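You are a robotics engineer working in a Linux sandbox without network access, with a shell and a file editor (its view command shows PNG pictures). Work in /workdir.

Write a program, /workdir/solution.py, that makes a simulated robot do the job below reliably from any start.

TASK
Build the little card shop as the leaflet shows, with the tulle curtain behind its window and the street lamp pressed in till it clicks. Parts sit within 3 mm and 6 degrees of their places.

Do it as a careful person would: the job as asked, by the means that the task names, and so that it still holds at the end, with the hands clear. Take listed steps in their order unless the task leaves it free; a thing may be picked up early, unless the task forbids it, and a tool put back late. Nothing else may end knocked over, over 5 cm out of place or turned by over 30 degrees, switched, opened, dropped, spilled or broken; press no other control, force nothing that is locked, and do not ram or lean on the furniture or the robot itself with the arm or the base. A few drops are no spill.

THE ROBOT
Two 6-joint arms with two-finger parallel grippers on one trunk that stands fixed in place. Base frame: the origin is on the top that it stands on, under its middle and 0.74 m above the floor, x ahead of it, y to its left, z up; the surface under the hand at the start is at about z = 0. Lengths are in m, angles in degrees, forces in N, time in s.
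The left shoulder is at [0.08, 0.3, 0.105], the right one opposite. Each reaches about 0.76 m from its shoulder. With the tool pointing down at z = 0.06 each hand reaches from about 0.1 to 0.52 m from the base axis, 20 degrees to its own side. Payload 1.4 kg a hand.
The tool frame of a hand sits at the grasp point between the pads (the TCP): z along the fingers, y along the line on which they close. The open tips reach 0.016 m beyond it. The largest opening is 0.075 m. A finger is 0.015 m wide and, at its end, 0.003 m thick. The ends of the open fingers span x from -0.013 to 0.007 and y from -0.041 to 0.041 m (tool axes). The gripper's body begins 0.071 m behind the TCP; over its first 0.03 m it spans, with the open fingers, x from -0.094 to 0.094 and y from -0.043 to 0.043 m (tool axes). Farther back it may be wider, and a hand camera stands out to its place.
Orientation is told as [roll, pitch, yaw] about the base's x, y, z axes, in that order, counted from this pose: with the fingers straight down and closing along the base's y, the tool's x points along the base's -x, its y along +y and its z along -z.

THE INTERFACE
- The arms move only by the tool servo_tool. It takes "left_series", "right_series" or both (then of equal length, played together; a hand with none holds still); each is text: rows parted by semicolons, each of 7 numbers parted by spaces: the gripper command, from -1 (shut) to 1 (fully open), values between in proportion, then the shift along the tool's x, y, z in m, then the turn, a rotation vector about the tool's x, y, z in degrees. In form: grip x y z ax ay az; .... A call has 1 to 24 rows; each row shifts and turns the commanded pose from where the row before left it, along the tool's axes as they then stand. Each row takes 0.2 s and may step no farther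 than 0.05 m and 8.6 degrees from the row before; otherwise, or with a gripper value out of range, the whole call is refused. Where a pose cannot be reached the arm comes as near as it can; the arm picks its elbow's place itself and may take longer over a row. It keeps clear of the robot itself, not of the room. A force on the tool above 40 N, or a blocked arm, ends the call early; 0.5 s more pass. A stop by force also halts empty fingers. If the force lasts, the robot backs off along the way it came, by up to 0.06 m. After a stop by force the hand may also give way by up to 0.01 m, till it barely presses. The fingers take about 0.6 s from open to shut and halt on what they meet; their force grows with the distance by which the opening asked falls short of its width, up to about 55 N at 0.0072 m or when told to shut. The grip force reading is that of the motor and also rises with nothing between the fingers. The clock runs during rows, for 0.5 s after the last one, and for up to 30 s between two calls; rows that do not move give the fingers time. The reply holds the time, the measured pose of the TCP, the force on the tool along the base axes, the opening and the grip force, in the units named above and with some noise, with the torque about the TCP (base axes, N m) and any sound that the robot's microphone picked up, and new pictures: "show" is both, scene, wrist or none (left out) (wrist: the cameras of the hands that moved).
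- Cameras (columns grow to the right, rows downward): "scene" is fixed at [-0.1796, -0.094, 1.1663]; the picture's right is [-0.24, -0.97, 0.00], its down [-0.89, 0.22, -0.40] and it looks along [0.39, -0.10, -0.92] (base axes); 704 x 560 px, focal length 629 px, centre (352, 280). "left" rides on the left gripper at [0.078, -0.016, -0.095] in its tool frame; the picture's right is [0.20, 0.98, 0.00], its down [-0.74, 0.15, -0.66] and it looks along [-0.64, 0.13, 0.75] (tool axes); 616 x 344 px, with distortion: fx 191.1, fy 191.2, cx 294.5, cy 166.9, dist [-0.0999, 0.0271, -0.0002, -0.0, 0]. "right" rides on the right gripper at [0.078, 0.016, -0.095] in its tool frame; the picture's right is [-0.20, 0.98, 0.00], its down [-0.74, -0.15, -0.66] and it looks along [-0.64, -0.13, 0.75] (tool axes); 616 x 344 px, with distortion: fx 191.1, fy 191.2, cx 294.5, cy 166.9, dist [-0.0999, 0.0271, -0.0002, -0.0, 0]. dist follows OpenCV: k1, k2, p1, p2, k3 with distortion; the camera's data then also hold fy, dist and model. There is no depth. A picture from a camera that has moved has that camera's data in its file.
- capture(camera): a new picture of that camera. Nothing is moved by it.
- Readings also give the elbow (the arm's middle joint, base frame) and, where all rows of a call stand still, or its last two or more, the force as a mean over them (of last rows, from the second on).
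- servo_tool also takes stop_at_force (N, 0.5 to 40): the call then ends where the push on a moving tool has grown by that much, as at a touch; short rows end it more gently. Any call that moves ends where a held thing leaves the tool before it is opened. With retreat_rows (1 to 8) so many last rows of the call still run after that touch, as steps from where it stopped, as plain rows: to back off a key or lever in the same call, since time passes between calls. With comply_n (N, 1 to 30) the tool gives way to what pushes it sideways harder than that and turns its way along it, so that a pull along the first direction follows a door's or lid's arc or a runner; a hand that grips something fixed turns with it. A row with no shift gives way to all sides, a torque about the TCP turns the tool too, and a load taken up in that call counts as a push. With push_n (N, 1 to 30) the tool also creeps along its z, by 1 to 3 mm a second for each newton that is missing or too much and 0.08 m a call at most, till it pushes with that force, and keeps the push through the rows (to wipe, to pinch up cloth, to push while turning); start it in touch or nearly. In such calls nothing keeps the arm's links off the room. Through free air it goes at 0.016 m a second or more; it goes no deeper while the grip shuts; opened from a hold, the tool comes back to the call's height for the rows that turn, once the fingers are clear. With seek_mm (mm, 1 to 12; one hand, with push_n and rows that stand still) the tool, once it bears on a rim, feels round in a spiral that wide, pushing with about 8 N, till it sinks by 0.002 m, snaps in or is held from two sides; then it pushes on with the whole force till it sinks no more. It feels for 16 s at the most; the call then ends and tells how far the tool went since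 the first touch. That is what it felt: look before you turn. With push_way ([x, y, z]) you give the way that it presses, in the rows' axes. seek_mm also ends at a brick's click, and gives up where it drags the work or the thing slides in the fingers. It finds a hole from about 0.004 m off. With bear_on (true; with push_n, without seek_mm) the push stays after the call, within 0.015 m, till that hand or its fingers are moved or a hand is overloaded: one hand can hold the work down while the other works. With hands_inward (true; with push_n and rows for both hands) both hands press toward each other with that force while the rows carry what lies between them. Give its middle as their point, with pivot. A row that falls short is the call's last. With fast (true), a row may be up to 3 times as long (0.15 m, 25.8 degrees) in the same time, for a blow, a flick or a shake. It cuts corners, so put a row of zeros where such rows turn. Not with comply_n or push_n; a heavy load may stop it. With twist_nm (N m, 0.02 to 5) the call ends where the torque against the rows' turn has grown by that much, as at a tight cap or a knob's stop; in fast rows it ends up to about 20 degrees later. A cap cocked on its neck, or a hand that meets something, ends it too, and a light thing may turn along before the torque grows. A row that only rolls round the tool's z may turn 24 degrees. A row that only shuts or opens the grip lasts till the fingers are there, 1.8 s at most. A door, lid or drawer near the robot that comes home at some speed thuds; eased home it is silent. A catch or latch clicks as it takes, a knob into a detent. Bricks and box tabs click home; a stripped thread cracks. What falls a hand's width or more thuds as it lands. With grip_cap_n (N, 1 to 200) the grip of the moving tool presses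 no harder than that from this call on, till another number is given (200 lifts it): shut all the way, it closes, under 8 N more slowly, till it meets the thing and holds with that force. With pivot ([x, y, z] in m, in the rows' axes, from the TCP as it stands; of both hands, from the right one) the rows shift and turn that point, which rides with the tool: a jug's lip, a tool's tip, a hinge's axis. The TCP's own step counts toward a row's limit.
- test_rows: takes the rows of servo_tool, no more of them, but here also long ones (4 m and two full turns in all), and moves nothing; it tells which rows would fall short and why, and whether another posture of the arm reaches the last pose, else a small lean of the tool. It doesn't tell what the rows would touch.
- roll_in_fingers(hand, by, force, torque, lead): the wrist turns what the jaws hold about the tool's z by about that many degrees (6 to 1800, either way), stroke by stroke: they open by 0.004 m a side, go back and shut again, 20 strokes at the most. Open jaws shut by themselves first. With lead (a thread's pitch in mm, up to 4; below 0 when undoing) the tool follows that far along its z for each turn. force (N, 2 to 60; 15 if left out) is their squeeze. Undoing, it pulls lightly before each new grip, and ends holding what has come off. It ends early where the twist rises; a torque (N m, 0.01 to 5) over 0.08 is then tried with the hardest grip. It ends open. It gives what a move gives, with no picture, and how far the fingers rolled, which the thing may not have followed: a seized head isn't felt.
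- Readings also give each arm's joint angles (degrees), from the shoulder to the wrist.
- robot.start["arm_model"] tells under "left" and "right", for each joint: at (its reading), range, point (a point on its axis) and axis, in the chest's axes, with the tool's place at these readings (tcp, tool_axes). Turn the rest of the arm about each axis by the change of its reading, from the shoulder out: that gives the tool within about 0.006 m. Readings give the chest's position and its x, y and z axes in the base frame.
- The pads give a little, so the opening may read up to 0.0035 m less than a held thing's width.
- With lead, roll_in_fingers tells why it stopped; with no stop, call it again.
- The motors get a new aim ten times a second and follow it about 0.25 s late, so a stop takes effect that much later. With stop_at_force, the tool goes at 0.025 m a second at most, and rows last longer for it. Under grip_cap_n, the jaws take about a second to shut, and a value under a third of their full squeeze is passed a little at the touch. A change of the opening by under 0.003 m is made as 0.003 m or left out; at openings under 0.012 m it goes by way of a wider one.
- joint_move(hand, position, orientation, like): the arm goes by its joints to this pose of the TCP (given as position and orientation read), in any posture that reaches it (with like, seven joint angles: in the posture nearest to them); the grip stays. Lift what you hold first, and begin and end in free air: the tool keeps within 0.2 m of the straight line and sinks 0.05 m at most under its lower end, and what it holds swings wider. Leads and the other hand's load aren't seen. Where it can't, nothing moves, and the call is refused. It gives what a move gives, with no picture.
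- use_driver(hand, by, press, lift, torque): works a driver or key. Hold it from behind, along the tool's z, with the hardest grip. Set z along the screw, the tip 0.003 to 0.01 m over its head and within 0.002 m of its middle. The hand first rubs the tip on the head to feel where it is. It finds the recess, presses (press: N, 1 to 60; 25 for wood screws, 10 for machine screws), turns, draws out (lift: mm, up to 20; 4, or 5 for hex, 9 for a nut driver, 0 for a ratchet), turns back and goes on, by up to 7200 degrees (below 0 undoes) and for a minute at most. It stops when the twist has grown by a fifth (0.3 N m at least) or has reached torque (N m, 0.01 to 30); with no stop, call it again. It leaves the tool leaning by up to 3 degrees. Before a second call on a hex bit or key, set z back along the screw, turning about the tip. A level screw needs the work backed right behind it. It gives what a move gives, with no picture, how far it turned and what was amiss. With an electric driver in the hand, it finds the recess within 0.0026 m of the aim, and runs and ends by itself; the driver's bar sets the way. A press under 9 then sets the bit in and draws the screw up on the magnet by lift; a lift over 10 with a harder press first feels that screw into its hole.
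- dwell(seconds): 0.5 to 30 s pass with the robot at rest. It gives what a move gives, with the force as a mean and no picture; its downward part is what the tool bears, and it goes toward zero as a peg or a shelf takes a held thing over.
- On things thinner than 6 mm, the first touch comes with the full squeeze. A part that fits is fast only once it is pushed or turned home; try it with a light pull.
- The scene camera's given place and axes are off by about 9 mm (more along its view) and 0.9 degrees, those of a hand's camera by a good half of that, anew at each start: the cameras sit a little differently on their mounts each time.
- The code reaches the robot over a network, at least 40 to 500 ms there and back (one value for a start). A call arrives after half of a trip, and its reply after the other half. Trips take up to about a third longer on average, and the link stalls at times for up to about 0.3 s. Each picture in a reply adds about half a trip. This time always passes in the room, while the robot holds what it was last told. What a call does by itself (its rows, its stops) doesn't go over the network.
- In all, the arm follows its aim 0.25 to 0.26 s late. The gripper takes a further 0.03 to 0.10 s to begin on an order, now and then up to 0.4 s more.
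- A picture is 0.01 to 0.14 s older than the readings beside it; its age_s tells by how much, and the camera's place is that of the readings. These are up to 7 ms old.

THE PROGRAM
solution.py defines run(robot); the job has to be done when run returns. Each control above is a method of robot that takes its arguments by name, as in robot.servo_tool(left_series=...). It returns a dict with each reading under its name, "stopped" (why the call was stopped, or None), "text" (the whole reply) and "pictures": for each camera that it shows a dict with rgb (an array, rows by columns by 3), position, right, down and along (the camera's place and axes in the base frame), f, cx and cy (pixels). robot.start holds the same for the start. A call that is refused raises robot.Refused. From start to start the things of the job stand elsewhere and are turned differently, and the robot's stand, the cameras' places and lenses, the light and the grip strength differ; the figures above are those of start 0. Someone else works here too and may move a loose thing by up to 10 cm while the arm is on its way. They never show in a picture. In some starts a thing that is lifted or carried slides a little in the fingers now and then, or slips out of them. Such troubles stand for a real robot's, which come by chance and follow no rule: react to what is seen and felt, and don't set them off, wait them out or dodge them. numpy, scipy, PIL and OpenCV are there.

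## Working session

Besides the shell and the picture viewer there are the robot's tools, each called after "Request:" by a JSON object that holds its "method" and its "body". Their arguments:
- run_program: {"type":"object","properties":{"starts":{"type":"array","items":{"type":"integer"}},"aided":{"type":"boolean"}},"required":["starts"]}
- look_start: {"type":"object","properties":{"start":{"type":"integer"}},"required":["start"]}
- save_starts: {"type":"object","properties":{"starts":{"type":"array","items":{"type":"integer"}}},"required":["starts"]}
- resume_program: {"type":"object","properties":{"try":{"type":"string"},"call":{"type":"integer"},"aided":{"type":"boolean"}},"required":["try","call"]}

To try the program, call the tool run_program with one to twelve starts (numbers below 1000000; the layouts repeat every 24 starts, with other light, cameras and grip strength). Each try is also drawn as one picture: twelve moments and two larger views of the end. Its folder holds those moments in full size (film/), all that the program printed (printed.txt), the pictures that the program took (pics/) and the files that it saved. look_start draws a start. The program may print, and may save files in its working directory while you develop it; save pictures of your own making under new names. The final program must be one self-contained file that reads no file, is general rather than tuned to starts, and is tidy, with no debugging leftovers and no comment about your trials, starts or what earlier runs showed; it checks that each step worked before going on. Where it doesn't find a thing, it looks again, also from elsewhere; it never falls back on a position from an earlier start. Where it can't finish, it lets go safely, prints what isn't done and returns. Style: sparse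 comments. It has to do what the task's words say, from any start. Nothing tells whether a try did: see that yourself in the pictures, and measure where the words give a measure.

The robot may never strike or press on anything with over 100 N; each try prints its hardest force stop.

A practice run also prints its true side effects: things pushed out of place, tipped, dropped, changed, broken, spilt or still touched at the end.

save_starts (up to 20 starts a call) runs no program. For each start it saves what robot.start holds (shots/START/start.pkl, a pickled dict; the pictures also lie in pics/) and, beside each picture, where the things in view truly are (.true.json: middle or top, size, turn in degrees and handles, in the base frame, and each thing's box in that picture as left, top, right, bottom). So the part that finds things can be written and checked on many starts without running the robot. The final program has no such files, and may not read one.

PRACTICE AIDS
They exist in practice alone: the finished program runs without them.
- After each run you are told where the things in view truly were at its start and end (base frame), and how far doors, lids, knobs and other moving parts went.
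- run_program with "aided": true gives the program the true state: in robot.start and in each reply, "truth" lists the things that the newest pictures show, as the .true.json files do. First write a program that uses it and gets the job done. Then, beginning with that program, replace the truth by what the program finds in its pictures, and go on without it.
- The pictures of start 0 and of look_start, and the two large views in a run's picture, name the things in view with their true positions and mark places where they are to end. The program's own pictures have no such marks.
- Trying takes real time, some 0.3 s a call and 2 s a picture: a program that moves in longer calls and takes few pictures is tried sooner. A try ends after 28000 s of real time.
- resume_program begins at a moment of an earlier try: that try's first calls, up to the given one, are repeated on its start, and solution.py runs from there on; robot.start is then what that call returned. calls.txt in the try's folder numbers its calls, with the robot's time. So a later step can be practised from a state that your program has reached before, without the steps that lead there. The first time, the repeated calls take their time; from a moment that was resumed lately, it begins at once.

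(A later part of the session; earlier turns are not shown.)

View /workdir/v/a.jpg

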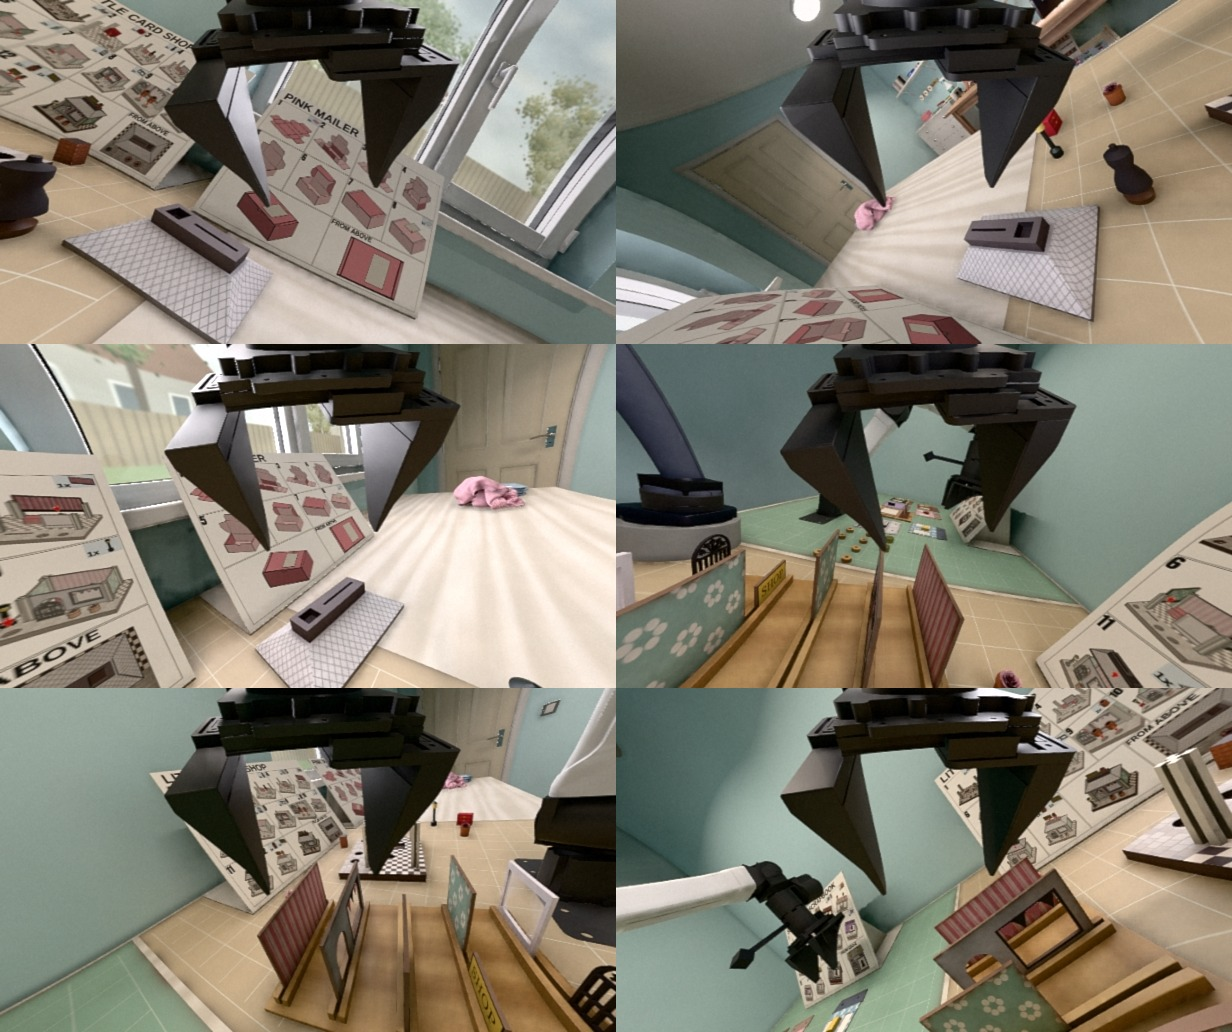

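```bash
cd /workdir && ls src dev && cat src/a_geom.py src/b_shape.py
```

```text
dev:
base0.py
cam0.py
d9.py
e1.py
e2.py
e3.py
e4.py
e5.py
lib.py
sheet.py
x1.py

src:
a_geom.py
b_shape.py
c_parts.py
d_view.py
e_board.py
f_calib.py
g_arm.py
"""Builds the little card shop with the right arm and its hand camera.

Lengths are in mm and angles in degrees; poses are 4x4 matrices.
"""
import functools
import itertools
import math

import cv2
import numpy as np
from scipy.optimize import least_squares
from scipy.spatial import cKDTree
from scipy.spatial.transform import Rotation


# ---------------------------------------------------------------- poses

def shift(x=0., y=0., z=0.):
    x, y, z = np.broadcast_arrays(x, y, z)
    T = np.tile(np.eye(4), x.shape + (1, 1))
    T[..., :3, 3] = np.stack([x, y, z], -1)
    return T


def turn(axis, angle):
    a = np.radians(angle)
    i, j = {'x': (1, 2), 'y': (2, 0), 'z': (0, 1)}[axis]
    T = np.tile(np.eye(4), np.shape(a) + (1, 1))
    T[..., i, i] = T[..., j, j] = np.cos(a)
    T[..., j, i], T[..., i, j] = np.sin(a), -np.sin(a)
    return T


def frame(v):
    """Pose from a shift and a rotation vector."""
    v = np.asarray(v, float)
    T = shift(v[..., 0], v[..., 1], v[..., 2])
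    R = Rotation.from_rotvec(v[..., 3:].reshape(-1, 3), degrees=True).as_matrix()
    T[..., :3, :3] = R.reshape(v.shape[:-1] + (3, 3))
    return T


def vector(T):
    w = Rotation.from_matrix(T[..., :3, :3].reshape(-1, 3, 3)).as_rotvec(degrees=True)
    return np.concatenate([T[..., :3, 3], w.reshape(T.shape[:-2] + (3,))], -1)


def inv(T):
    U = T.copy()
    U[..., :3, :3] = np.swapaxes(T[..., :3, :3], -1, -2)
    U[..., :3, 3] = -(U[..., :3, :3] @ T[..., :3, 3:])[..., 0]
    return U


def apply(T, X):
    """Points (n, 3) under one pose or a stack of poses."""
    return np.asarray(X, float) @ np.swapaxes(T[..., :3, :3], -1, -2) + T[..., None, :3, 3]


def unit(v):
    return v / (np.linalg.norm(v, axis=-1, keepdims=True) + 1e-12)


def wrap(angle):
    return (angle + 180) % 360 - 180


def yaw_of(T):
    return np.degrees(np.arctan2(T[..., 1, 0], T[..., 0, 0]))


def tilt_of(T):
    return np.degrees(np.arccos(np.clip(T[..., 2, 2], -1, 1)))


def level(T, z):
    return shift(T[0, 3], T[1, 3], z) @ turn('z', yaw_of(T))


def grid(*axes):
    return np.stack(np.meshgrid(*axes, indexing='ij'), -1).reshape(-1, len(axes)).astype(float)


def span(reach, step):
    n = round(reach / step)
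    return np.arange(-n, n + 1) * step


# ---------------------------------------------------------------- the arm

DOWN = turn('y', 180)
BASE = np.array([60., -300., 0.])
WRIST_TO_TCP = shift(44, 0, 166.3)
LOWEST = np.array([-148, -88, 2, -88, 2, -118.])
HIGHEST = np.array([173, 118, 175, 88, 178, 118.])
MOUNT = np.array([[-.20277, -.73895, -.64252, 76.71], [.97923, -.15286, -.13323, 16.4],
                  [.00023, -.65619, .7546, -93.86], [0, 0, 0, 1]])
MOUNT = frame(vector(MOUNT))


class Kinematics:
    """The arm as its motors read it or, given a calibration, as it truly stands.

    A calibration holds six joint offsets, the camera's shift and turn on its mount,
    and the height and lean of the arm's stand.
    """

    def __init__(self, calibration=None):
        self.values = x = np.zeros(15) if calibration is None else calibration
        self.give = 0 if calibration is None else np.array([0, .35, 0, -.48, -.35, 0])
        self.mount = MOUNT @ frame(x[6:12])
        self.stand = shift(*BASE) @ shift(230) @ frame([0, 0, *x[12:], 0]) @ shift(-230)

    def error(self, q):
        lean = q - 90 * np.eye(6)[4]
        lean[..., 3] = q[..., 1:4].sum(-1) - 180
        return self.values[:6] + self.give * np.sin(np.radians(lean))

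    def links(self, q):
        """Frames of the shoulder, elbow, forearm end and TCP."""
        q = np.asarray(q, float)
        q = np.moveaxis(q + self.error(q), -1, 0)
        shoulder = self.stand @ turn('z', q[0]) @ shift(20, 0, 105) @ turn('y', q[1])
        elbow = shoulder @ shift(0, 0, 264) @ turn('y', q[2] - 90)
        forearm = elbow @ shift(245, 0, 60) @ turn('y', q[3] - 90)
        wrist = forearm @ shift(0, 0, -74) @ turn('x', 90 - q[4]) @ turn('z', -q[5]) @ DOWN
        return shoulder, elbow, forearm, wrist @ WRIST_TO_TCP

    def pose(self, q):
        return self.links(q)[-1]

    def joints(self, T):
        """Motor angles for poses of the TCP, NaN where out of reach."""
        W = inv(self.stand) @ T @ inv(WRIST_TO_TCP)
        x, y, z = np.moveaxis(W[..., :3, 3], -1, 0)
        swing = np.degrees(np.arctan2(y, x))
        M = turn('z', -swing) @ W @ DOWN
        pitch = np.arctan2(M[..., 0, 2], M[..., 2, 2])
        out, up = np.hypot(x, y) - 20 + 74 * np.sin(pitch), z - 105 + 74 * np.cos(pitch)
        a, b = 264, math.hypot(245, 60)
        cos = (out ** 2 + up ** 2 - a * a - b * b) / (2 * a * b)
        bend = np.arccos(np.where(np.abs(cos) <= 1, cos, np.nan))
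        q2 = np.degrees(np.arctan2(out, up) - np.arctan2(b * np.sin(bend), a + b * np.cos(bend)))
        q3 = np.degrees(bend + math.atan2(60, 245))
        q = np.stack([swing, q2, q3, np.degrees(pitch) + 180 - q2 - q3,
                      90 + np.degrees(np.arcsin(np.clip(M[..., 1, 2], -1, 1))),
                      -np.degrees(np.arctan2(M[..., 1, 0], M[..., 1, 1]))], -1)
        return q - self.error(q - self.values[:6])

    def room(self, q):
        """Degrees left to the nearest joint limit."""
        low = LOWEST + np.maximum(-self.values[:6] - 2, 0)
        high = HIGHEST - np.maximum(self.values[:6] - 2, 0)
        return np.nan_to_num(np.minimum(q - low, high - q).min(-1), nan=-99)

    def jacobian(self, q, point):
        """Motion, in its own axes, of a frame fixed to the tool, per degree of each joint."""
        return vector(inv(self.pose(q) @ point) @ self.pose(q + .01 * np.eye(6)) @ point).T / .01


MOTORS = Kinematics()


# ---------------------------------------------------------------- shapes

def box(x0, x1, y0, y1, z0, z1):
    return np.array([oblong(x0, x1, y0, y1, z) for z in (z0, z1)])


def oblong(x0, x1, y0, y1, z):
    return np.array([(x0, y0, z), (x1, y0, z), (x1, y1, z), (x0, y1, z)], float)


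def circle(r, z, x=0., y=0., sides=24):
    a = np.arange(sides) * 2 * np.pi / sides
    return np.stack([x + r * np.cos(a), y + r * np.sin(a), z + 0 * a], -1)


def lathe(*profile):
    return np.array([circle(r, z) for r, z in profile])


def upright(outline, y):
    return np.array([(x, y, z) for x, z in outline], float)


def panel(outline, thickness=3.):
    return np.array([upright(outline, y) for y in (thickness / 2, -thickness / 2)])


class Shape:
    """Solids lofted through convex rings, and marks (closed outlines) on their faces."""

    def __init__(self, lofts, marks=(), step=1.5):
        edges, self.pieces = [], []
        for rings in lofts:
            beside = np.roll(rings, -1, 1)
            sides = unit(np.cross(beside[1:] - rings[:-1], rings[1:] - beside[:-1]))
            axis = unit(np.cross(rings[0] - rings[0].mean(0), beside[0] - rings[0]).sum(0))
            cap = np.tile(axis, (1, rings.shape[1], 1))
            faces = np.concatenate([-cap, sides, cap])
            edges.append(np.concatenate([rings, beside, faces[:-1], faces[1:]], -1))
            edges.append(np.concatenate([rings[:-1], rings[1:], np.roll(sides, 1, 1), sides], -1))
            for low, high, n in zip(rings, rings[1:], sides):
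                if (high[0] - low[0]) @ axis > .01:
                    n, corners = np.vstack([n, -axis, axis]), np.vstack([low, high])
                    middle = corners.mean(0)
                    self.pieces.append((n, (corners @ n.T).max(0), middle,
                                        np.linalg.norm(corners - middle, axis=1).max()))
        for outline, normal in marks:
            n = np.tile(normal, (len(outline), 1))
            edges.append(np.hstack([outline, np.roll(outline, -1, 0), n, n]))
        marked = sum(len(outline) for outline, _ in marks)
        a, b, n1, n2 = np.split(np.vstack([e.reshape(-1, 12) for e in edges]), 4, 1)
        sharp = ((n1 * n2).sum(1) < .8) | (np.arange(len(a)) >= len(a) - marked)
        length = np.linalg.norm(b - a, axis=1)
        count = np.ceil(length / step).astype(int)
        k = np.repeat(np.arange(len(a)), count)
        t = np.concatenate([(np.arange(c) + .5) / max(c, 1) for c in count])
        self.points = a[k] + (b - a)[k] * t[:, None]
        self.along = (b - a)[k] / count[k, None]
        self.normals, self.sharp = np.stack([n1[k], n2[k]]), sharp[k]
        self.corners = np.vstack([rings.reshape(-1, 3) for rings in lofts])
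        self.low, self.high = self.corners.min(0), self.corners.max(0)
        solid = np.vstack([self.corners, self.points[k < len(a) - marked]])
        self.hull = solid[np.unique(np.round(solid / 4), axis=0, return_index=True)[1]]

    def hides(self, eye, X, grow):
        """Which of the sight lines from the eye to X pass through the shape."""
        ray = X - eye
        length = np.linalg.norm(ray, axis=1)
        ray, hidden = ray / length[:, None], np.zeros(len(X), bool)
        for n, d, middle, radius in self.pieces:
            ahead = np.clip(ray @ (middle - eye), 0, length)
            k = np.flatnonzero(np.linalg.norm(eye + ray * ahead[:, None] - middle, axis=1)
                               < radius + 2 * abs(grow))
            rate = ray[k] @ n.T + 1e-12
            t = (d + grow - n @ eye) / rate
            enter = np.where(rate < 0, t, 0).max(1)
            hidden[k] |= enter < np.minimum(np.where(rate > 0, t, 1e9).min(1), length[k])
        return hidden

    def distance(self, X, limit=30.):
        out = np.full(X.shape[:-1], limit)
        near = ((X > self.low - limit) & (X < self.high + limit)).all(-1)
        if near.any():
            X = X[near].T
            out[near] = np.min([(n @ X - d[:, None]).max(0) for n, d, _, _ in self.pieces], 0)
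        return np.minimum(out, limit)


def separation(shape, poses, obstacles):
    """Least distance between a shape at each of the poses and the (shape, pose) obstacles."""
    out = np.full(len(poses), 30.)
    for other, T in obstacles:
        local = inv(T) @ poses
        corners = apply(local, shape.corners)
        k = ((corners.max(1) > other.low - 30) & (corners.min(1) < other.high + 30)).all(1)
        if k.any():
            out[k] = np.min([out[k], other.distance(apply(local[k], shape.hull)).min(1),
                             shape.distance(apply(inv(local[k]), other.hull)).min(1)], 0)
    return out
```

```bash
cd /workdir && cat src/c_parts.py src/d_view.py
```

```text
# ---------------------------------------------------------------- the kit

FLOOR, POST_TOP, RAIL_TOP, RACK_FLOOR = 16., 101., 18., 6.
UP = (0, 0, 1)
POSTS = list(itertools.product((-72, 72), (-22, 62)))
SOCKETS = {
    'counter': oblong(-53.4, -14.6, 23.6, 44.4, FLOOR),
    'dress form': circle(10.9, FLOOR, 26, 14),
    'curtain': oblong(-7.4, 59.4, -9.7, -6.3, FLOOR),
    'gate': oblong(-58.4, -17.6, -40.7, -37.3, FLOOR),
    'left pot': circle(10.2, FLOOR, 6, -58),
    'right pot': circle(10.2, FLOOR, 46, -58),
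    'lamp': circle(9.3, FLOOR, -80, -60),
}


def card(width, height, marks=()):
    outline = [(-width / 2, 0), (width / 2, 0), (width / 2, height), (-width / 2, height)]
    return Shape([panel(outline)], [(upright(m, side * 1.5), (0, side, 0))
                                    for m in marks for side in (1, -1)], step=2)


def arch(radius, centre, x=0.):
    a = np.linspace(0, np.pi, 13)
    return [(x - radius, 0), (x + radius, 0), *zip(x + radius * np.cos(a), centre + radius * np.sin(a))]


PLINTH = Shape([box(-100, 100, -80, 80, 0, FLOOR)]
               + [box(x - 7, x + 7, y - 7, y + 7, FLOOR, POST_TOP) for x, y in POSTS],
               [(outline, UP) for outline in SOCKETS.values()], step=3)
RACK = Shape([box(-88, 88, -130, 130, 0, RACK_FLOOR)]
             + [box(-88, 88, y - 7, y + 7, RACK_FLOOR, RAIL_TOP) for y in span(112, 56)], step=4)
LONG_WALL, SIDE_WALL, CURTAIN, SIGN = card(137, 84), card(77, 84), card(66, 78), card(56, 36)
GATE = Shape([panel(arch(20, 48))])
COUNTER = Shape([box(-19, 19, -10, 10, 0, 34)])
CHIMNEY = Shape([box(-9, 9, -9, 9, 0, 34)])
DRESS_FORM = Shape([lathe((10.5, 0), (10.5, 7), (2.5, 10), (2.5, 20), (13, 20), (11.3, 30), (6.5, 44),
                          (9.4, 54), (9.2, 61), (2.3, 65), (2.3, 70))])
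LAMP = Shape([lathe((9, 0), (9, 12), (3.5, 17), (3.5, 55), (6.5, 55), (7.2, 68), (8.3, 68), (.3, 76))])
POT = Shape([lathe((10, 0), (10.3, 21), (11.5, 21), (11.5, 24), (7, 24), (7.5, 29), (3, 32))])
ROOF = Shape([np.array([oblong(-85, 85, -55, 55, 0), oblong(-85, 85, -55, 55, 4),
                        oblong(-50, 50, -13, 13, 32)]), box(-50, 50, -13, 13, 32, 46)], step=2)
ROOM = Shape([np.array([oblong(480, 700, -1000, 500, 0), oblong(640, 700, -1000, 500, 280)]),
              box(-60, 55, -55, 55, 0, 500)], step=20)


CAMERA = Shape([box(-10, 100, -5, 38, -140, -85)], step=8)


@functools.cache
def hand_shape(gap):
    """The fingers at an opening and the gripper's body, in the tool's frame."""
    sections = [(-60, -90, 23), (-48, -68, 23), (-25, -41, 12.5), (-11, -26, 7.5), (15, -7, 3)]
    fingers = [np.array([oblong(back, 6, *sorted([side * gap / 2, side * (gap / 2 + thick)]), z)
                         for z, back, thick in sections]) for side in (1, -1)]
    return Shape(fingers + [box(-96, 10, -45, 45, -92, -58), box(-80, -10, -35, 35, -200, -92)], step=3)


# ---------------------------------------------------------------- pictures

def sample(image, uv):
    flat = uv.reshape(-1, 2).astype(np.float32)
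    rows = np.pad(flat, ((0, 1024 - len(flat) % 1024), (0, 0))).reshape(-1, 1024, 2)
    out = cv2.remap(image, rows, None, cv2.INTER_LINEAR, borderMode=cv2.BORDER_REPLICATE)
    return out.reshape((-1,) + image.shape[2:])[:len(flat)].reshape(uv.shape[:-1] + image.shape[2:])


class View:
    """One picture of the hand camera."""

    def __init__(self, picture, gap, model):
        self.rgb = picture['rgb'].astype(np.float32)
        self.grey = self.rgb.mean(2)
        self.light = (self.rgb / 255) ** 2.2
        self.focal = np.array([picture['f'], picture.get('fy', picture['f'])])
        self.centre = np.array([picture['cx'], picture['cy']])
        self.dist = np.asarray(picture.get('dist', np.zeros(5)))
        told = shift(*np.asarray(picture['position']) * 1000)
        told[:3, :3] = np.transpose([picture['right'], picture['down'], picture['along']])
        self.q = MOTORS.joints(frame(vector(told)) @ inv(MOUNT))
        self.gap, self.board = gap, None
        self.place(model)

    def place(self, model):
        self.hand = model.pose(self.q)
        self.camera = self.hand @ model.mount
        self.fingers = hand_shape(round(self.gap)), self.hand

    def warp(self, xy):
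        k1, k2, p1, p2, k3 = self.dist
        x, y = xy[..., 0], xy[..., 1]
        r = np.minimum(x * x + y * y, 6)
        gain = 1 + r * (k1 + r * (k2 + r * k3))
        return np.stack([x * gain + 2 * p1 * x * y + p2 * (r + 2 * x * x),
                         y * gain + 2 * p2 * x * y + p1 * (r + 2 * y * y)], -1)

    def pixel(self, X):
        """Pixels of points in the camera's frame."""
        xy = np.clip(X[..., :2] / np.maximum(X[..., 2:], 1e-3), -9, 9)
        return np.where(X[..., 2:] > 5, self.warp(xy) * self.focal + self.centre, -99)

    def ray(self, uv):
        xy = seen = (uv - self.centre) / self.focal
        for _ in range(15):
            xy = xy + .8 * (seen - self.warp(xy))
        return np.concatenate([xy, np.ones_like(xy[..., :1])], -1)

    def inside(self, uv, border=3):
        return ((uv > border) & (uv < np.array(self.grey.shape[::-1]) - 1 - border)).all(-1)

    def on_plane(self, uv, z):
        d = self.ray(uv) @ self.camera[:3, :3].T
        return self.camera[:3, 3] + d * (z - self.camera[2, 3]) / np.minimum(d[..., 2:], -1e-3)

    def hidden(self, X, screens, grow=1.):
        """Which of the world points X lie behind one of the (shape, pose) screens."""
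        out = np.zeros(len(X), bool)
        for shape, T in screens:
            local = apply(inv(T), np.vstack([self.camera[:3, 3], X]))
            out |= shape.hides(local[0], local[1:], grow)
        return out

    def outline(self, shape, T, screens=()):
        """Points on the edges of a shape that can be seen from here, and their directions."""
        eye = (inv(T) @ self.camera)[:3, 3]
        front = ((eye - shape.points) * shape.normals).sum(-1) > 0
        k = np.flatnonzero((front[0] != front[1]) | (front[0] & shape.sharp))
        k = k[self.inside(self.pixel(apply(inv(self.camera) @ T, shape.points[k])))]
        k = k[~shape.hides(eye, shape.points[k], -.1)]
        k = k[~self.hidden(apply(T, shape.points[k]), screens)]
        return shape.points[k], shape.along[k]

    def project_edges(self, T, points, along):
        """Pixel, normal and length in the picture of each piece of edge."""
        T = inv(self.camera) @ T
        uv = self.pixel(apply(T, points))
        way = self.pixel(apply(T, points + along)) - uv
        return uv, unit(way[..., ::-1] * [1, -1]), np.linalg.norm(way, axis=-1)

    def find_edges(self, uv, normal, reach):
        """Offset along each normal of the likeliest edge, and its contrast from 0 to 1."""
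        steps = np.arange(-reach - 1.5, reach + 1.6, .5)
        line = uv[:, None] + normal[:, None] * steps[:, None]
        side = normal[:, None, ::-1] * [.7, -.7]
        light = sum(sample(self.light, line + k * side) for k in (-1, 0, 1)) / 3
        light = (light[:, :-2] + 2 * light[:, 1:-1] + light[:, 2:]) / 4
        scale = (light.mean(1, keepdims=True) + .01) ** .6
        slope = np.linalg.norm((light[:, 2:] - light[:, :-2]) / scale, axis=2)
        a, b, c, at = slope[:, :-2], slope[:, 1:-1], slope[:, 2:], steps[3:-3]
        contrast = np.where((b >= a) & (b > c), b * b / (b * b + .12 ** 2), 0)
        best = (contrast * np.exp(-(at / reach) ** 2)).argmax(1)
        a, b, c, contrast = (x[np.arange(len(uv)), best] for x in (a, b, c, contrast))
        return at[best] + .25 * np.clip((c - a) / (2 * b - a - c + 1e-9), -1, 1), contrast


def align(shape, T, sights, prior, spread, reaches=(4, 2.5, 1.5)):
    """Fits a shape's pose to edges in pictures.

    Each sight is (view, carrier, screens), with the shape at carrier @ T. The fit is drawn
    toward the pose prior by the spread of each of its six coordinates.
    Gives the pose and the share of the outline that lies on an edge.
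    """
    nudges, support = frame(.05 * np.eye(6)), 0.
    for reach in reaches:
        rows = []
        for view, carrier, screens in sights:
            points, along = view.outline(shape, carrier @ T, screens)
            if len(points):
                uv, normal, length = view.project_edges(carrier @ T, points, along)
                moved = view.pixel(apply(inv(view.camera) @ carrier @ T @ nudges, points))
                rows.append(np.c_[((moved - uv) * normal).sum(-1).T / .05,
                                  np.transpose(view.find_edges(uv, normal, reach)), length])
        if not rows:
            return T, 0.
        rows = np.vstack(rows)
        J, (offset, contrast, length) = rows[:, :6], rows[:, 6:].T
        off = vector(inv(prior) @ T)
        P = (vector(inv(prior) @ T @ nudges) - off).T / .05 / np.reshape(spread, (6, 1))
        step = np.zeros(6)
        for scale in np.array([1, .6, .4, .3, .3]) * reach:
            weight = contrast * length / (1 + ((offset - J @ step) / scale) ** 2) ** 2
            step = np.linalg.solve(J.T * weight @ J + P.T @ P, J.T * weight @ offset - P.T @ (off / spread))
        T = T @ frame(step)
        support = (contrast * (np.abs(offset - J @ step) < .7)) @ length / (length.sum() + 5)
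    return T, support
```

```bash
cd /workdir && cat src/e_board.py src/f_calib.py src/g_arm.py
```

```text
# ---------------------------------------------------------------- the plinth's chequered floor

def centre_corners(image, uv, arms):
    """Moves pixels to where the image is point-symmetric; also tells which came to be so."""
    maps = np.dstack([image, *np.gradient(image)[::-1]])
    for _ in range(5):
        a, b = sample(maps, uv[:, None] + arms), sample(maps, uv[:, None] - arms)
        odd, J = (a - b)[..., :1], (a - b)[..., 1:]
        Jt = np.swapaxes(J, 1, 2)
        uv = uv - np.clip(np.linalg.solve(Jt @ J + 1e-6 * np.eye(2), Jt @ odd)[..., 0], -1, 1)
    return uv, (a + b)[..., 0], odd[..., 0].std(1) < .25 * (a + b)[..., 0].std(1)


def chequer_corners(view):
    smooth = cv2.GaussianBlur(np.log(view.grey + 20), (0, 0), 1.2)
    gy, gx = np.gradient(smooth)
    gxy, gxx = np.gradient(gx)
    saddle = gxy * gxy - gxx * np.gradient(gy, axis=0)
    peak = (saddle == cv2.dilate(saddle, np.ones((5, 5)))) & (saddle > 2e-4)
    uv = np.argwhere(peak)[:, ::-1].astype(float)
    uv, _, ok = centre_corners(smooth, uv[view.inside(uv, 4)], circle(2.6, 0, sides=16)[:8, :2])
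    return np.delete(uv[ok], cKDTree(uv[ok]).query_pairs(2, output_type='ndarray')[:, 1], 0)


def tile_corners(view, T):
    """The floor's corners that show clearly near where the pose T puts them."""
    points = grid(span(90, 10), np.arange(-10, 71, 10), [FLOOR])
    arms = grid(span(3.5, 1.4) + .7, [.7, 2.1, 3.5], [0])
    arms = arms[np.abs(arms[:, 0]) < 4]
    near = [view.pixel(apply(T, (points[:, None] + k * arms).reshape(-1, 3))) for k in (1, -1)]
    uv, values, ok = centre_corners(view.grey, view.pixel(apply(T, points)),
                                    (near[0] - near[1]).reshape(len(points), -1, 2) / 2)
    pattern = unit(np.tanh(arms[:, 0] / 1.5) * np.tanh(arms[:, 1] / 1.5))
    match = unit(values - values.mean(1, keepdims=True)) @ pattern
    ok &= (match * (-1) ** (points[:, :2].sum(1) / 10) < -.8) & (values.std(1) > 8)
    ok &= view.inside(uv, 5)
    return uv[ok], points[ok]


def grow_lattice(view, uv):
    """The largest 10 mm lattice among the corners: its pixels, points and pose in the camera."""
    P = view.on_plane(uv, FLOOR)[:, :2] @ [1, 1j]
    near = np.abs(P - complex(*view.camera[:2, 3])) < 400
    uv, P = uv[near], P[near]
    if len(P) < 12:
        return None
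    flat = np.c_[P.real, P.imag]
    arms = (P[cKDTree(flat).query(flat, 5)[1][:, 1:]] - P[:, None]) / 10
    square = (np.abs((arms ** 4).mean(1)) / (np.abs(arms) ** 4).mean(1) - np.abs(arms.mean(1))
              - np.abs(np.log(np.abs(arms))).mean(1))
    rays, best = view.ray(uv)[:, :2], (11, None)
    for seed in np.argsort(-square)[:5]:
        cell = 10 * np.abs(arms[seed]).mean() * np.exp(1j * np.angle((arms[seed] ** 4).mean()) / 4)
        ij = np.c_[((P - P[seed]) / cell).real, ((P - P[seed]) / cell).imag]
        for radius in (1.6, 2.5, 3.5, 5, 7, 10, 20):
            index = np.round(ij)
            ok = (np.abs(ij - index).max(1) < .25) & (np.hypot(*index.T) < radius)
            H = cv2.findHomography(rays[ok], index[ok], cv2.RANSAC, .2)[0] if ok.sum() > 5 else None
            if H is None:
                break
            ij = cv2.perspectiveTransform(rays[None], H)[0]
        else:
            ok &= np.abs(ij - index).max(1) < .12
            if ok.sum() > best[0]:
                T = shift(*flat[seed]) @ turn('z', np.angle(cell, deg=True))
                best = ok.sum(), (uv[ok], np.c_[index[ok] * 10, np.full(ok.sum(), FLOOR)],
                                  inv(view.camera) @ T)
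    return best[1]


def floor_kind(x, y):
    """0 dark tile, 1 white tile, 2 paving, 3 socket, 4 beside the plinth."""
    kind = np.where(y > -20, (x // 10 + y // 10) % 2, 2)
    for outline in SOCKETS.values():
        (x0, y0, _), (x1, y1, _) = outline.min(0), outline.max(0)
        kind[(x > x0) & (x < x1) & (y > y0) & (y < y1)] = 3
    return np.where((np.abs(x) > 100) | (np.abs(y) > 80), 4, kind)


def rank_placements(view, T, points, screens):
    """Scores for the ways in which the plinth can lie on the lattice T, and their poses."""
    cells = grid(np.arange(-235, 240, 10), np.arange(-235, 240, 10), [FLOOR])
    uv = view.pixel(apply(T, cells))
    seen = view.inside(uv, 1) & ~view.hidden(apply(view.camera @ T, cells), screens)
    colour = np.log(sample(cv2.GaussianBlur(view.rgb, (0, 0), .8), uv) + 3).reshape(48, 48, 3)
    i, j = (points[:, :2] // 10 + 24).astype(int).T
    around = np.stack([colour[i - a, j - b] for a in (0, 1) for b in (0, 1)], 1)
    dark, white = np.median(np.sort(around, 1)[:, 1:3], 0)
    shade = (colour - white).mean(2) / (dark - white).mean()
    warmth = (colour - white) @ [1, 0, -1]
    kinds = [(1, .25, -.1, .12), (.05, .22, 0, .06), (.2, .22, -.06, .06), (1.5, .4, 0, .2),
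             (.3, .3, .25, .1)]
    fit = np.log([np.exp(-((shade - a) / b) ** 2 / 2 - ((warmth - c) / d) ** 2 / 2) / (b * d) + 1.5
                  for a, b, c, d in kinds]) * seen.reshape(48, 48)
    fit -= fit.max(0) / 2
    for a, b in itertools.product((0, 1), repeat=2):
        fit[2:, i - a, j - b] -= 1
    kind = floor_kind(*grid(np.arange(-115, 120, 10), np.arange(-95, 100, 10)).T).reshape(24, 20)
    scores, poses = [], []
    for quarter in range(4):
        plan = np.rot90(kind, quarter)
        score = sum(cv2.matchTemplate(np.float32(f), np.float32(plan == k), cv2.TM_CCORR)
                    for k, f in enumerate(fit))
        xy = (grid(*map(range, score.shape)) + np.array(plan.shape) / 2 - 24) * 10
        scores.append(score.ravel())
        poses.append(shift(*xy.T) @ turn('z', 90 * quarter))
    return np.concatenate(scores), np.concatenate(poses)


def read_floor(view, screens, expected=None):
    """The plinth's pose in the camera's frame and its covariance, or None."""
    lattice = grow_lattice(view, chequer_corners(view))
    if lattice is None:
        return None
    uv, points, T = lattice

    def solve():
        return least_squares(lambda v: (view.pixel(apply(T @ frame(v), points)) - uv).ravel(),
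                             np.zeros(6), loss='cauchy', f_scale=.3)
    for _ in range(2):
        T = T @ frame(solve().x)
    scores, poses = rank_placements(view, T, points, screens)
    if expected is not None:
        off = vector(inv(expected) @ view.camera @ T @ poses)
        scores[(np.hypot(off[:, 0], off[:, 1]) < 5) & (np.abs(off[:, 5]) < 6)] += 45
    second, first = np.argsort(scores)[-2:]
    view.dbg = len(uv), scores[first], scores[first] - scores[second]
    if scores[first] - scores[second] < 25:
        return None
    T = T @ poses[first]
    for _ in range(2):
        uv, points = tile_corners(view, T)
        if len(uv) < 10:
            return None
        fit = solve()
        T = T @ frame(fit.x)
    view.dbg += len(uv), np.median(np.abs(fit.fun)) * 100
    if np.median(np.abs(fit.fun)) > .3:
        return None
    return T, np.linalg.inv(fit.jac.T @ fit.jac + 1e-6 * np.eye(6)) * .2 ** 2


# ---------------------------------------------------------------- calibration

JOINT_PLAY = np.array([.12, .04, .04, .04, .05, .06])
USUAL = np.r_[np.zeros(14), -.9]
SPREAD = np.array([.01, 1, 1, 2.5, 2.5, 2.5, 3, 3, 6, .5, .5, .5, 1, .3, .5])


def floor_covariance(view, model):
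    """How far the plinth as seen may lie from where the joint readings put it."""
    J = model.jacobian(view.q, model.mount @ view.board[0]) * JOINT_PLAY
    return view.board[1] + J @ J.T + np.diag([.2, .2, .2, .03, .03, .03]) ** 2


def calibrate(model, views):
    """Fits the arm to pictures of the plinth at rest; also gives each picture's misfit."""
    q, seen = np.array([v.q for v in views]), np.array([v.board[0] for v in views])
    white = np.linalg.inv(np.linalg.cholesky([floor_covariance(v, model) for v in views]))
    start = level(model.pose(q[-1]) @ model.mount @ seen[-1], 0)

    def misfit(x):
        arm = Kinematics(x[:15])
        plinth = start @ shift(*x[15:17]) @ turn('z', x[17])
        return (white @ vector(inv(arm.pose(q) @ arm.mount @ seen) @ plinth)[..., None]).ravel()
    x = least_squares(lambda x: np.r_[misfit(x), (x[:15] - USUAL) / SPREAD],
                      np.r_[model.values, 0, 0, 0], loss='soft_l1', f_scale=2).x
    return Kinematics(x[:15]), np.sqrt((misfit(x).reshape(-1, 6) ** 2).mean(1))


# ---------------------------------------------------------------- motion

LAG = np.array([.2, .45, .42, .27, .4, .33])


class Trouble(Exception):
    """A step did not go as it should."""


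class Arm:
    """The right arm. Joint angles given to it and read from it are the calibrated ones."""

    def __init__(self, robot):
        self.robot, self.calibration = robot, Calibration()
        self.note(robot.start)
        self.aim, self.grip, self.in_step = self.reading, 1., False

    def note(self, reply):
        roll, pitch, yaw = reply['right_orientation']
        self.reading = inverse(shift(*np.asarray(reply['right_position']) * 1000) @ turn('z', yaw)
                               @ turn('y', pitch) @ turn('x', roll) @ DOWN)
        self.gap = max(reply['right_finger_gap'] * 1000, 0)
        self.reply = reply

    @property
    def q(self):
        return self.reading + self.calibration.offset

    @property
    def pose(self):
        return forward(self.q)

    def send(self, path, **options):
        """Plays joint angles as rows, one for each, with more between those that lie far apart."""
        aims = [self.aim]
        for q in np.reshape(path, (-1, 6)) - self.calibration.offset:
            step = vector(inv(forward(aims[-1])) @ forward(q))
            size = max(np.linalg.norm(step[:3]) / 32, np.linalg.norm(step[3:]) / 7,
                       np.abs(q - aims[-1]).max() / 8)
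            aims.extend(np.linspace(aims[-1], q, int(size) + 2)[1:])
        poses = forward(np.array(aims))
        rows = ['%.4f %.6f %.6f %.6f %.4f %.4f %.4f' % (self.grip, *v[:3] / 1000, *v[3:])
                for v in vector(inv(poses[:-1]) @ poses[1:])]
        for i in range(0, len(rows), 24):
            self.note(self.robot.servo_tool(right_series=';'.join(rows[i:i + 24]), **options))
            if self.reply['stopped']:
                self.aim, self.in_step = self.reading, False
                raise Trouble(self.reply['stopped'])
        self.aim = aims[-1]

    def go(self, path, **options):
        """Follows a path and leads each joint by its friction's lag."""
        path = np.reshape(path, (-1, 6))
        way = np.diff(np.vstack([self.q, path]), axis=0)
        self.send(path + LAG * np.clip(way / .3, -1, 1), **options)

    def set_aim(self):
        """Ties the servo's aim to a known pose; for free air only."""
        T = forward(self.reading)
        angles = Rotation.from_matrix((T @ DOWN)[:3, :3]).as_euler('xyz', degrees=True)
        self.aim = self.reading
        self.note(self.robot.joint_move(hand='right', position=(T[:3, 3] / 1000).tolist(),
                                        orientation=angles.tolist(),
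                                        like=self.reply['right_joint angles']))
        self.in_step = True

    def fingers(self, gap, force=200, rows=1):
        self.grip = gap / 37.5 - 1
        self.send([self.aim + self.calibration.offset] * rows, grip_cap_n=force)

    def look(self):
        view = View(self.robot.capture(camera='right')['pictures']['right'], self.gap)
        self.calibration.place(view)
        return view


def pitched(T, point, angle):
    """The pose T leant outward from the arm's base, about a point."""
    swing = inverse(T)[0]
    if np.isnan(swing):
        swing = math.degrees(math.atan2(*(T[:3, 3] - BASE)[1::-1]))
    hinge = shift(*point) @ turn('z', swing)
    return hinge @ turn('y', -np.asarray(angle)) @ inv(hinge) @ T


def straight(a, b, step=8.):
    """Poses from a (left out) to b."""
    v = vector(inv(a) @ b)
    n = int(max(np.linalg.norm(v[:3]) / step, np.linalg.norm(v[3:]) / step * 2)) + 1
    return a @ frame(np.linspace(0, 1, n + 1)[1:, None] * v)


class Space:
    """Knows what stands in the way of the hand and its load."""

    def __init__(self, obstacles, gap, load=None):
        self.obstacles = obstacles + [(ROOM, np.eye(4))]
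        self.bodies = [(hand_shape(round(gap)), np.eye(4))] + ([load] if load else [])
        self.corners = np.vstack([apply(T, shape.corners) for shape, T in self.bodies])

    def height(self, hands):
        return apply(hands, self.corners)[..., 2].min(-1)

    def clearance(self, q):
        shoulder, elbow, forearm, _, hands = links(np.reshape(q, (-1, 6)))
        out = [separation(shape, hands @ T, self.obstacles) for shape, T in self.bodies]
        bones = np.concatenate([apply(shoulder, grid([0], [0], range(100, 265, 40))),
                                apply(elbow, grid(range(0, 245, 40), [0], [50])),
                                forearm[:, None, :3, 3]], 1)
        out += [shape.distance(apply(inv(T), bones), 65).min(1) - 35 for shape, T in self.obstacles]
        return np.min(out, 0)

    def column(self, T, ceiling):
        """Joint angles that lift the hand from T till all of it is over the ceiling, or None."""
        path = [inverse(T)]
        foot = self.corners[apply(T, self.corners)[:, 2].argmin()]
        while self.height(T) < ceiling:
            T = shift(z=min(15, ceiling + 1 - self.height(T))) @ T
            options = pitched(T, apply(T, [foot])[0], np.arange(0, 12, .5))
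            ok = joint_room(inverse(options)) > 1.5
            if not ok.any() or len(path) > 20:
                return None
            T = options[ok.argmax()]
            path.append(inverse(T))

    def route(self, a, b, ceiling):
        """Joint angles from a to b, with the forearm raised so as to pass over everything."""
        path = np.linspace(a, b, int(np.abs(b - a).max() / 6) + 2)
        need = min(self.clearance([a, b]).min(), 25) - 1
        floor = min(self.height(forward([a, b])).min(), ceiling) - 1
        bow = np.sin(np.linspace(0, np.pi, len(path)))[:, None] ** .6
        for elbow, shoulder in sorted(grid(range(0, 41, 4), range(0, 31, 10)).tolist(), key=sum):
            q = path - bow.round(6) * [0, shoulder, elbow - shoulder * .7, 0, 0, 0]
            if (joint_room(q[1:]).min() > 0 and self.height(forward(q)).min() > floor
                    and self.clearance(q).min() > need):
                return q[1:]
        raise Trouble('no free way for the arm')
```

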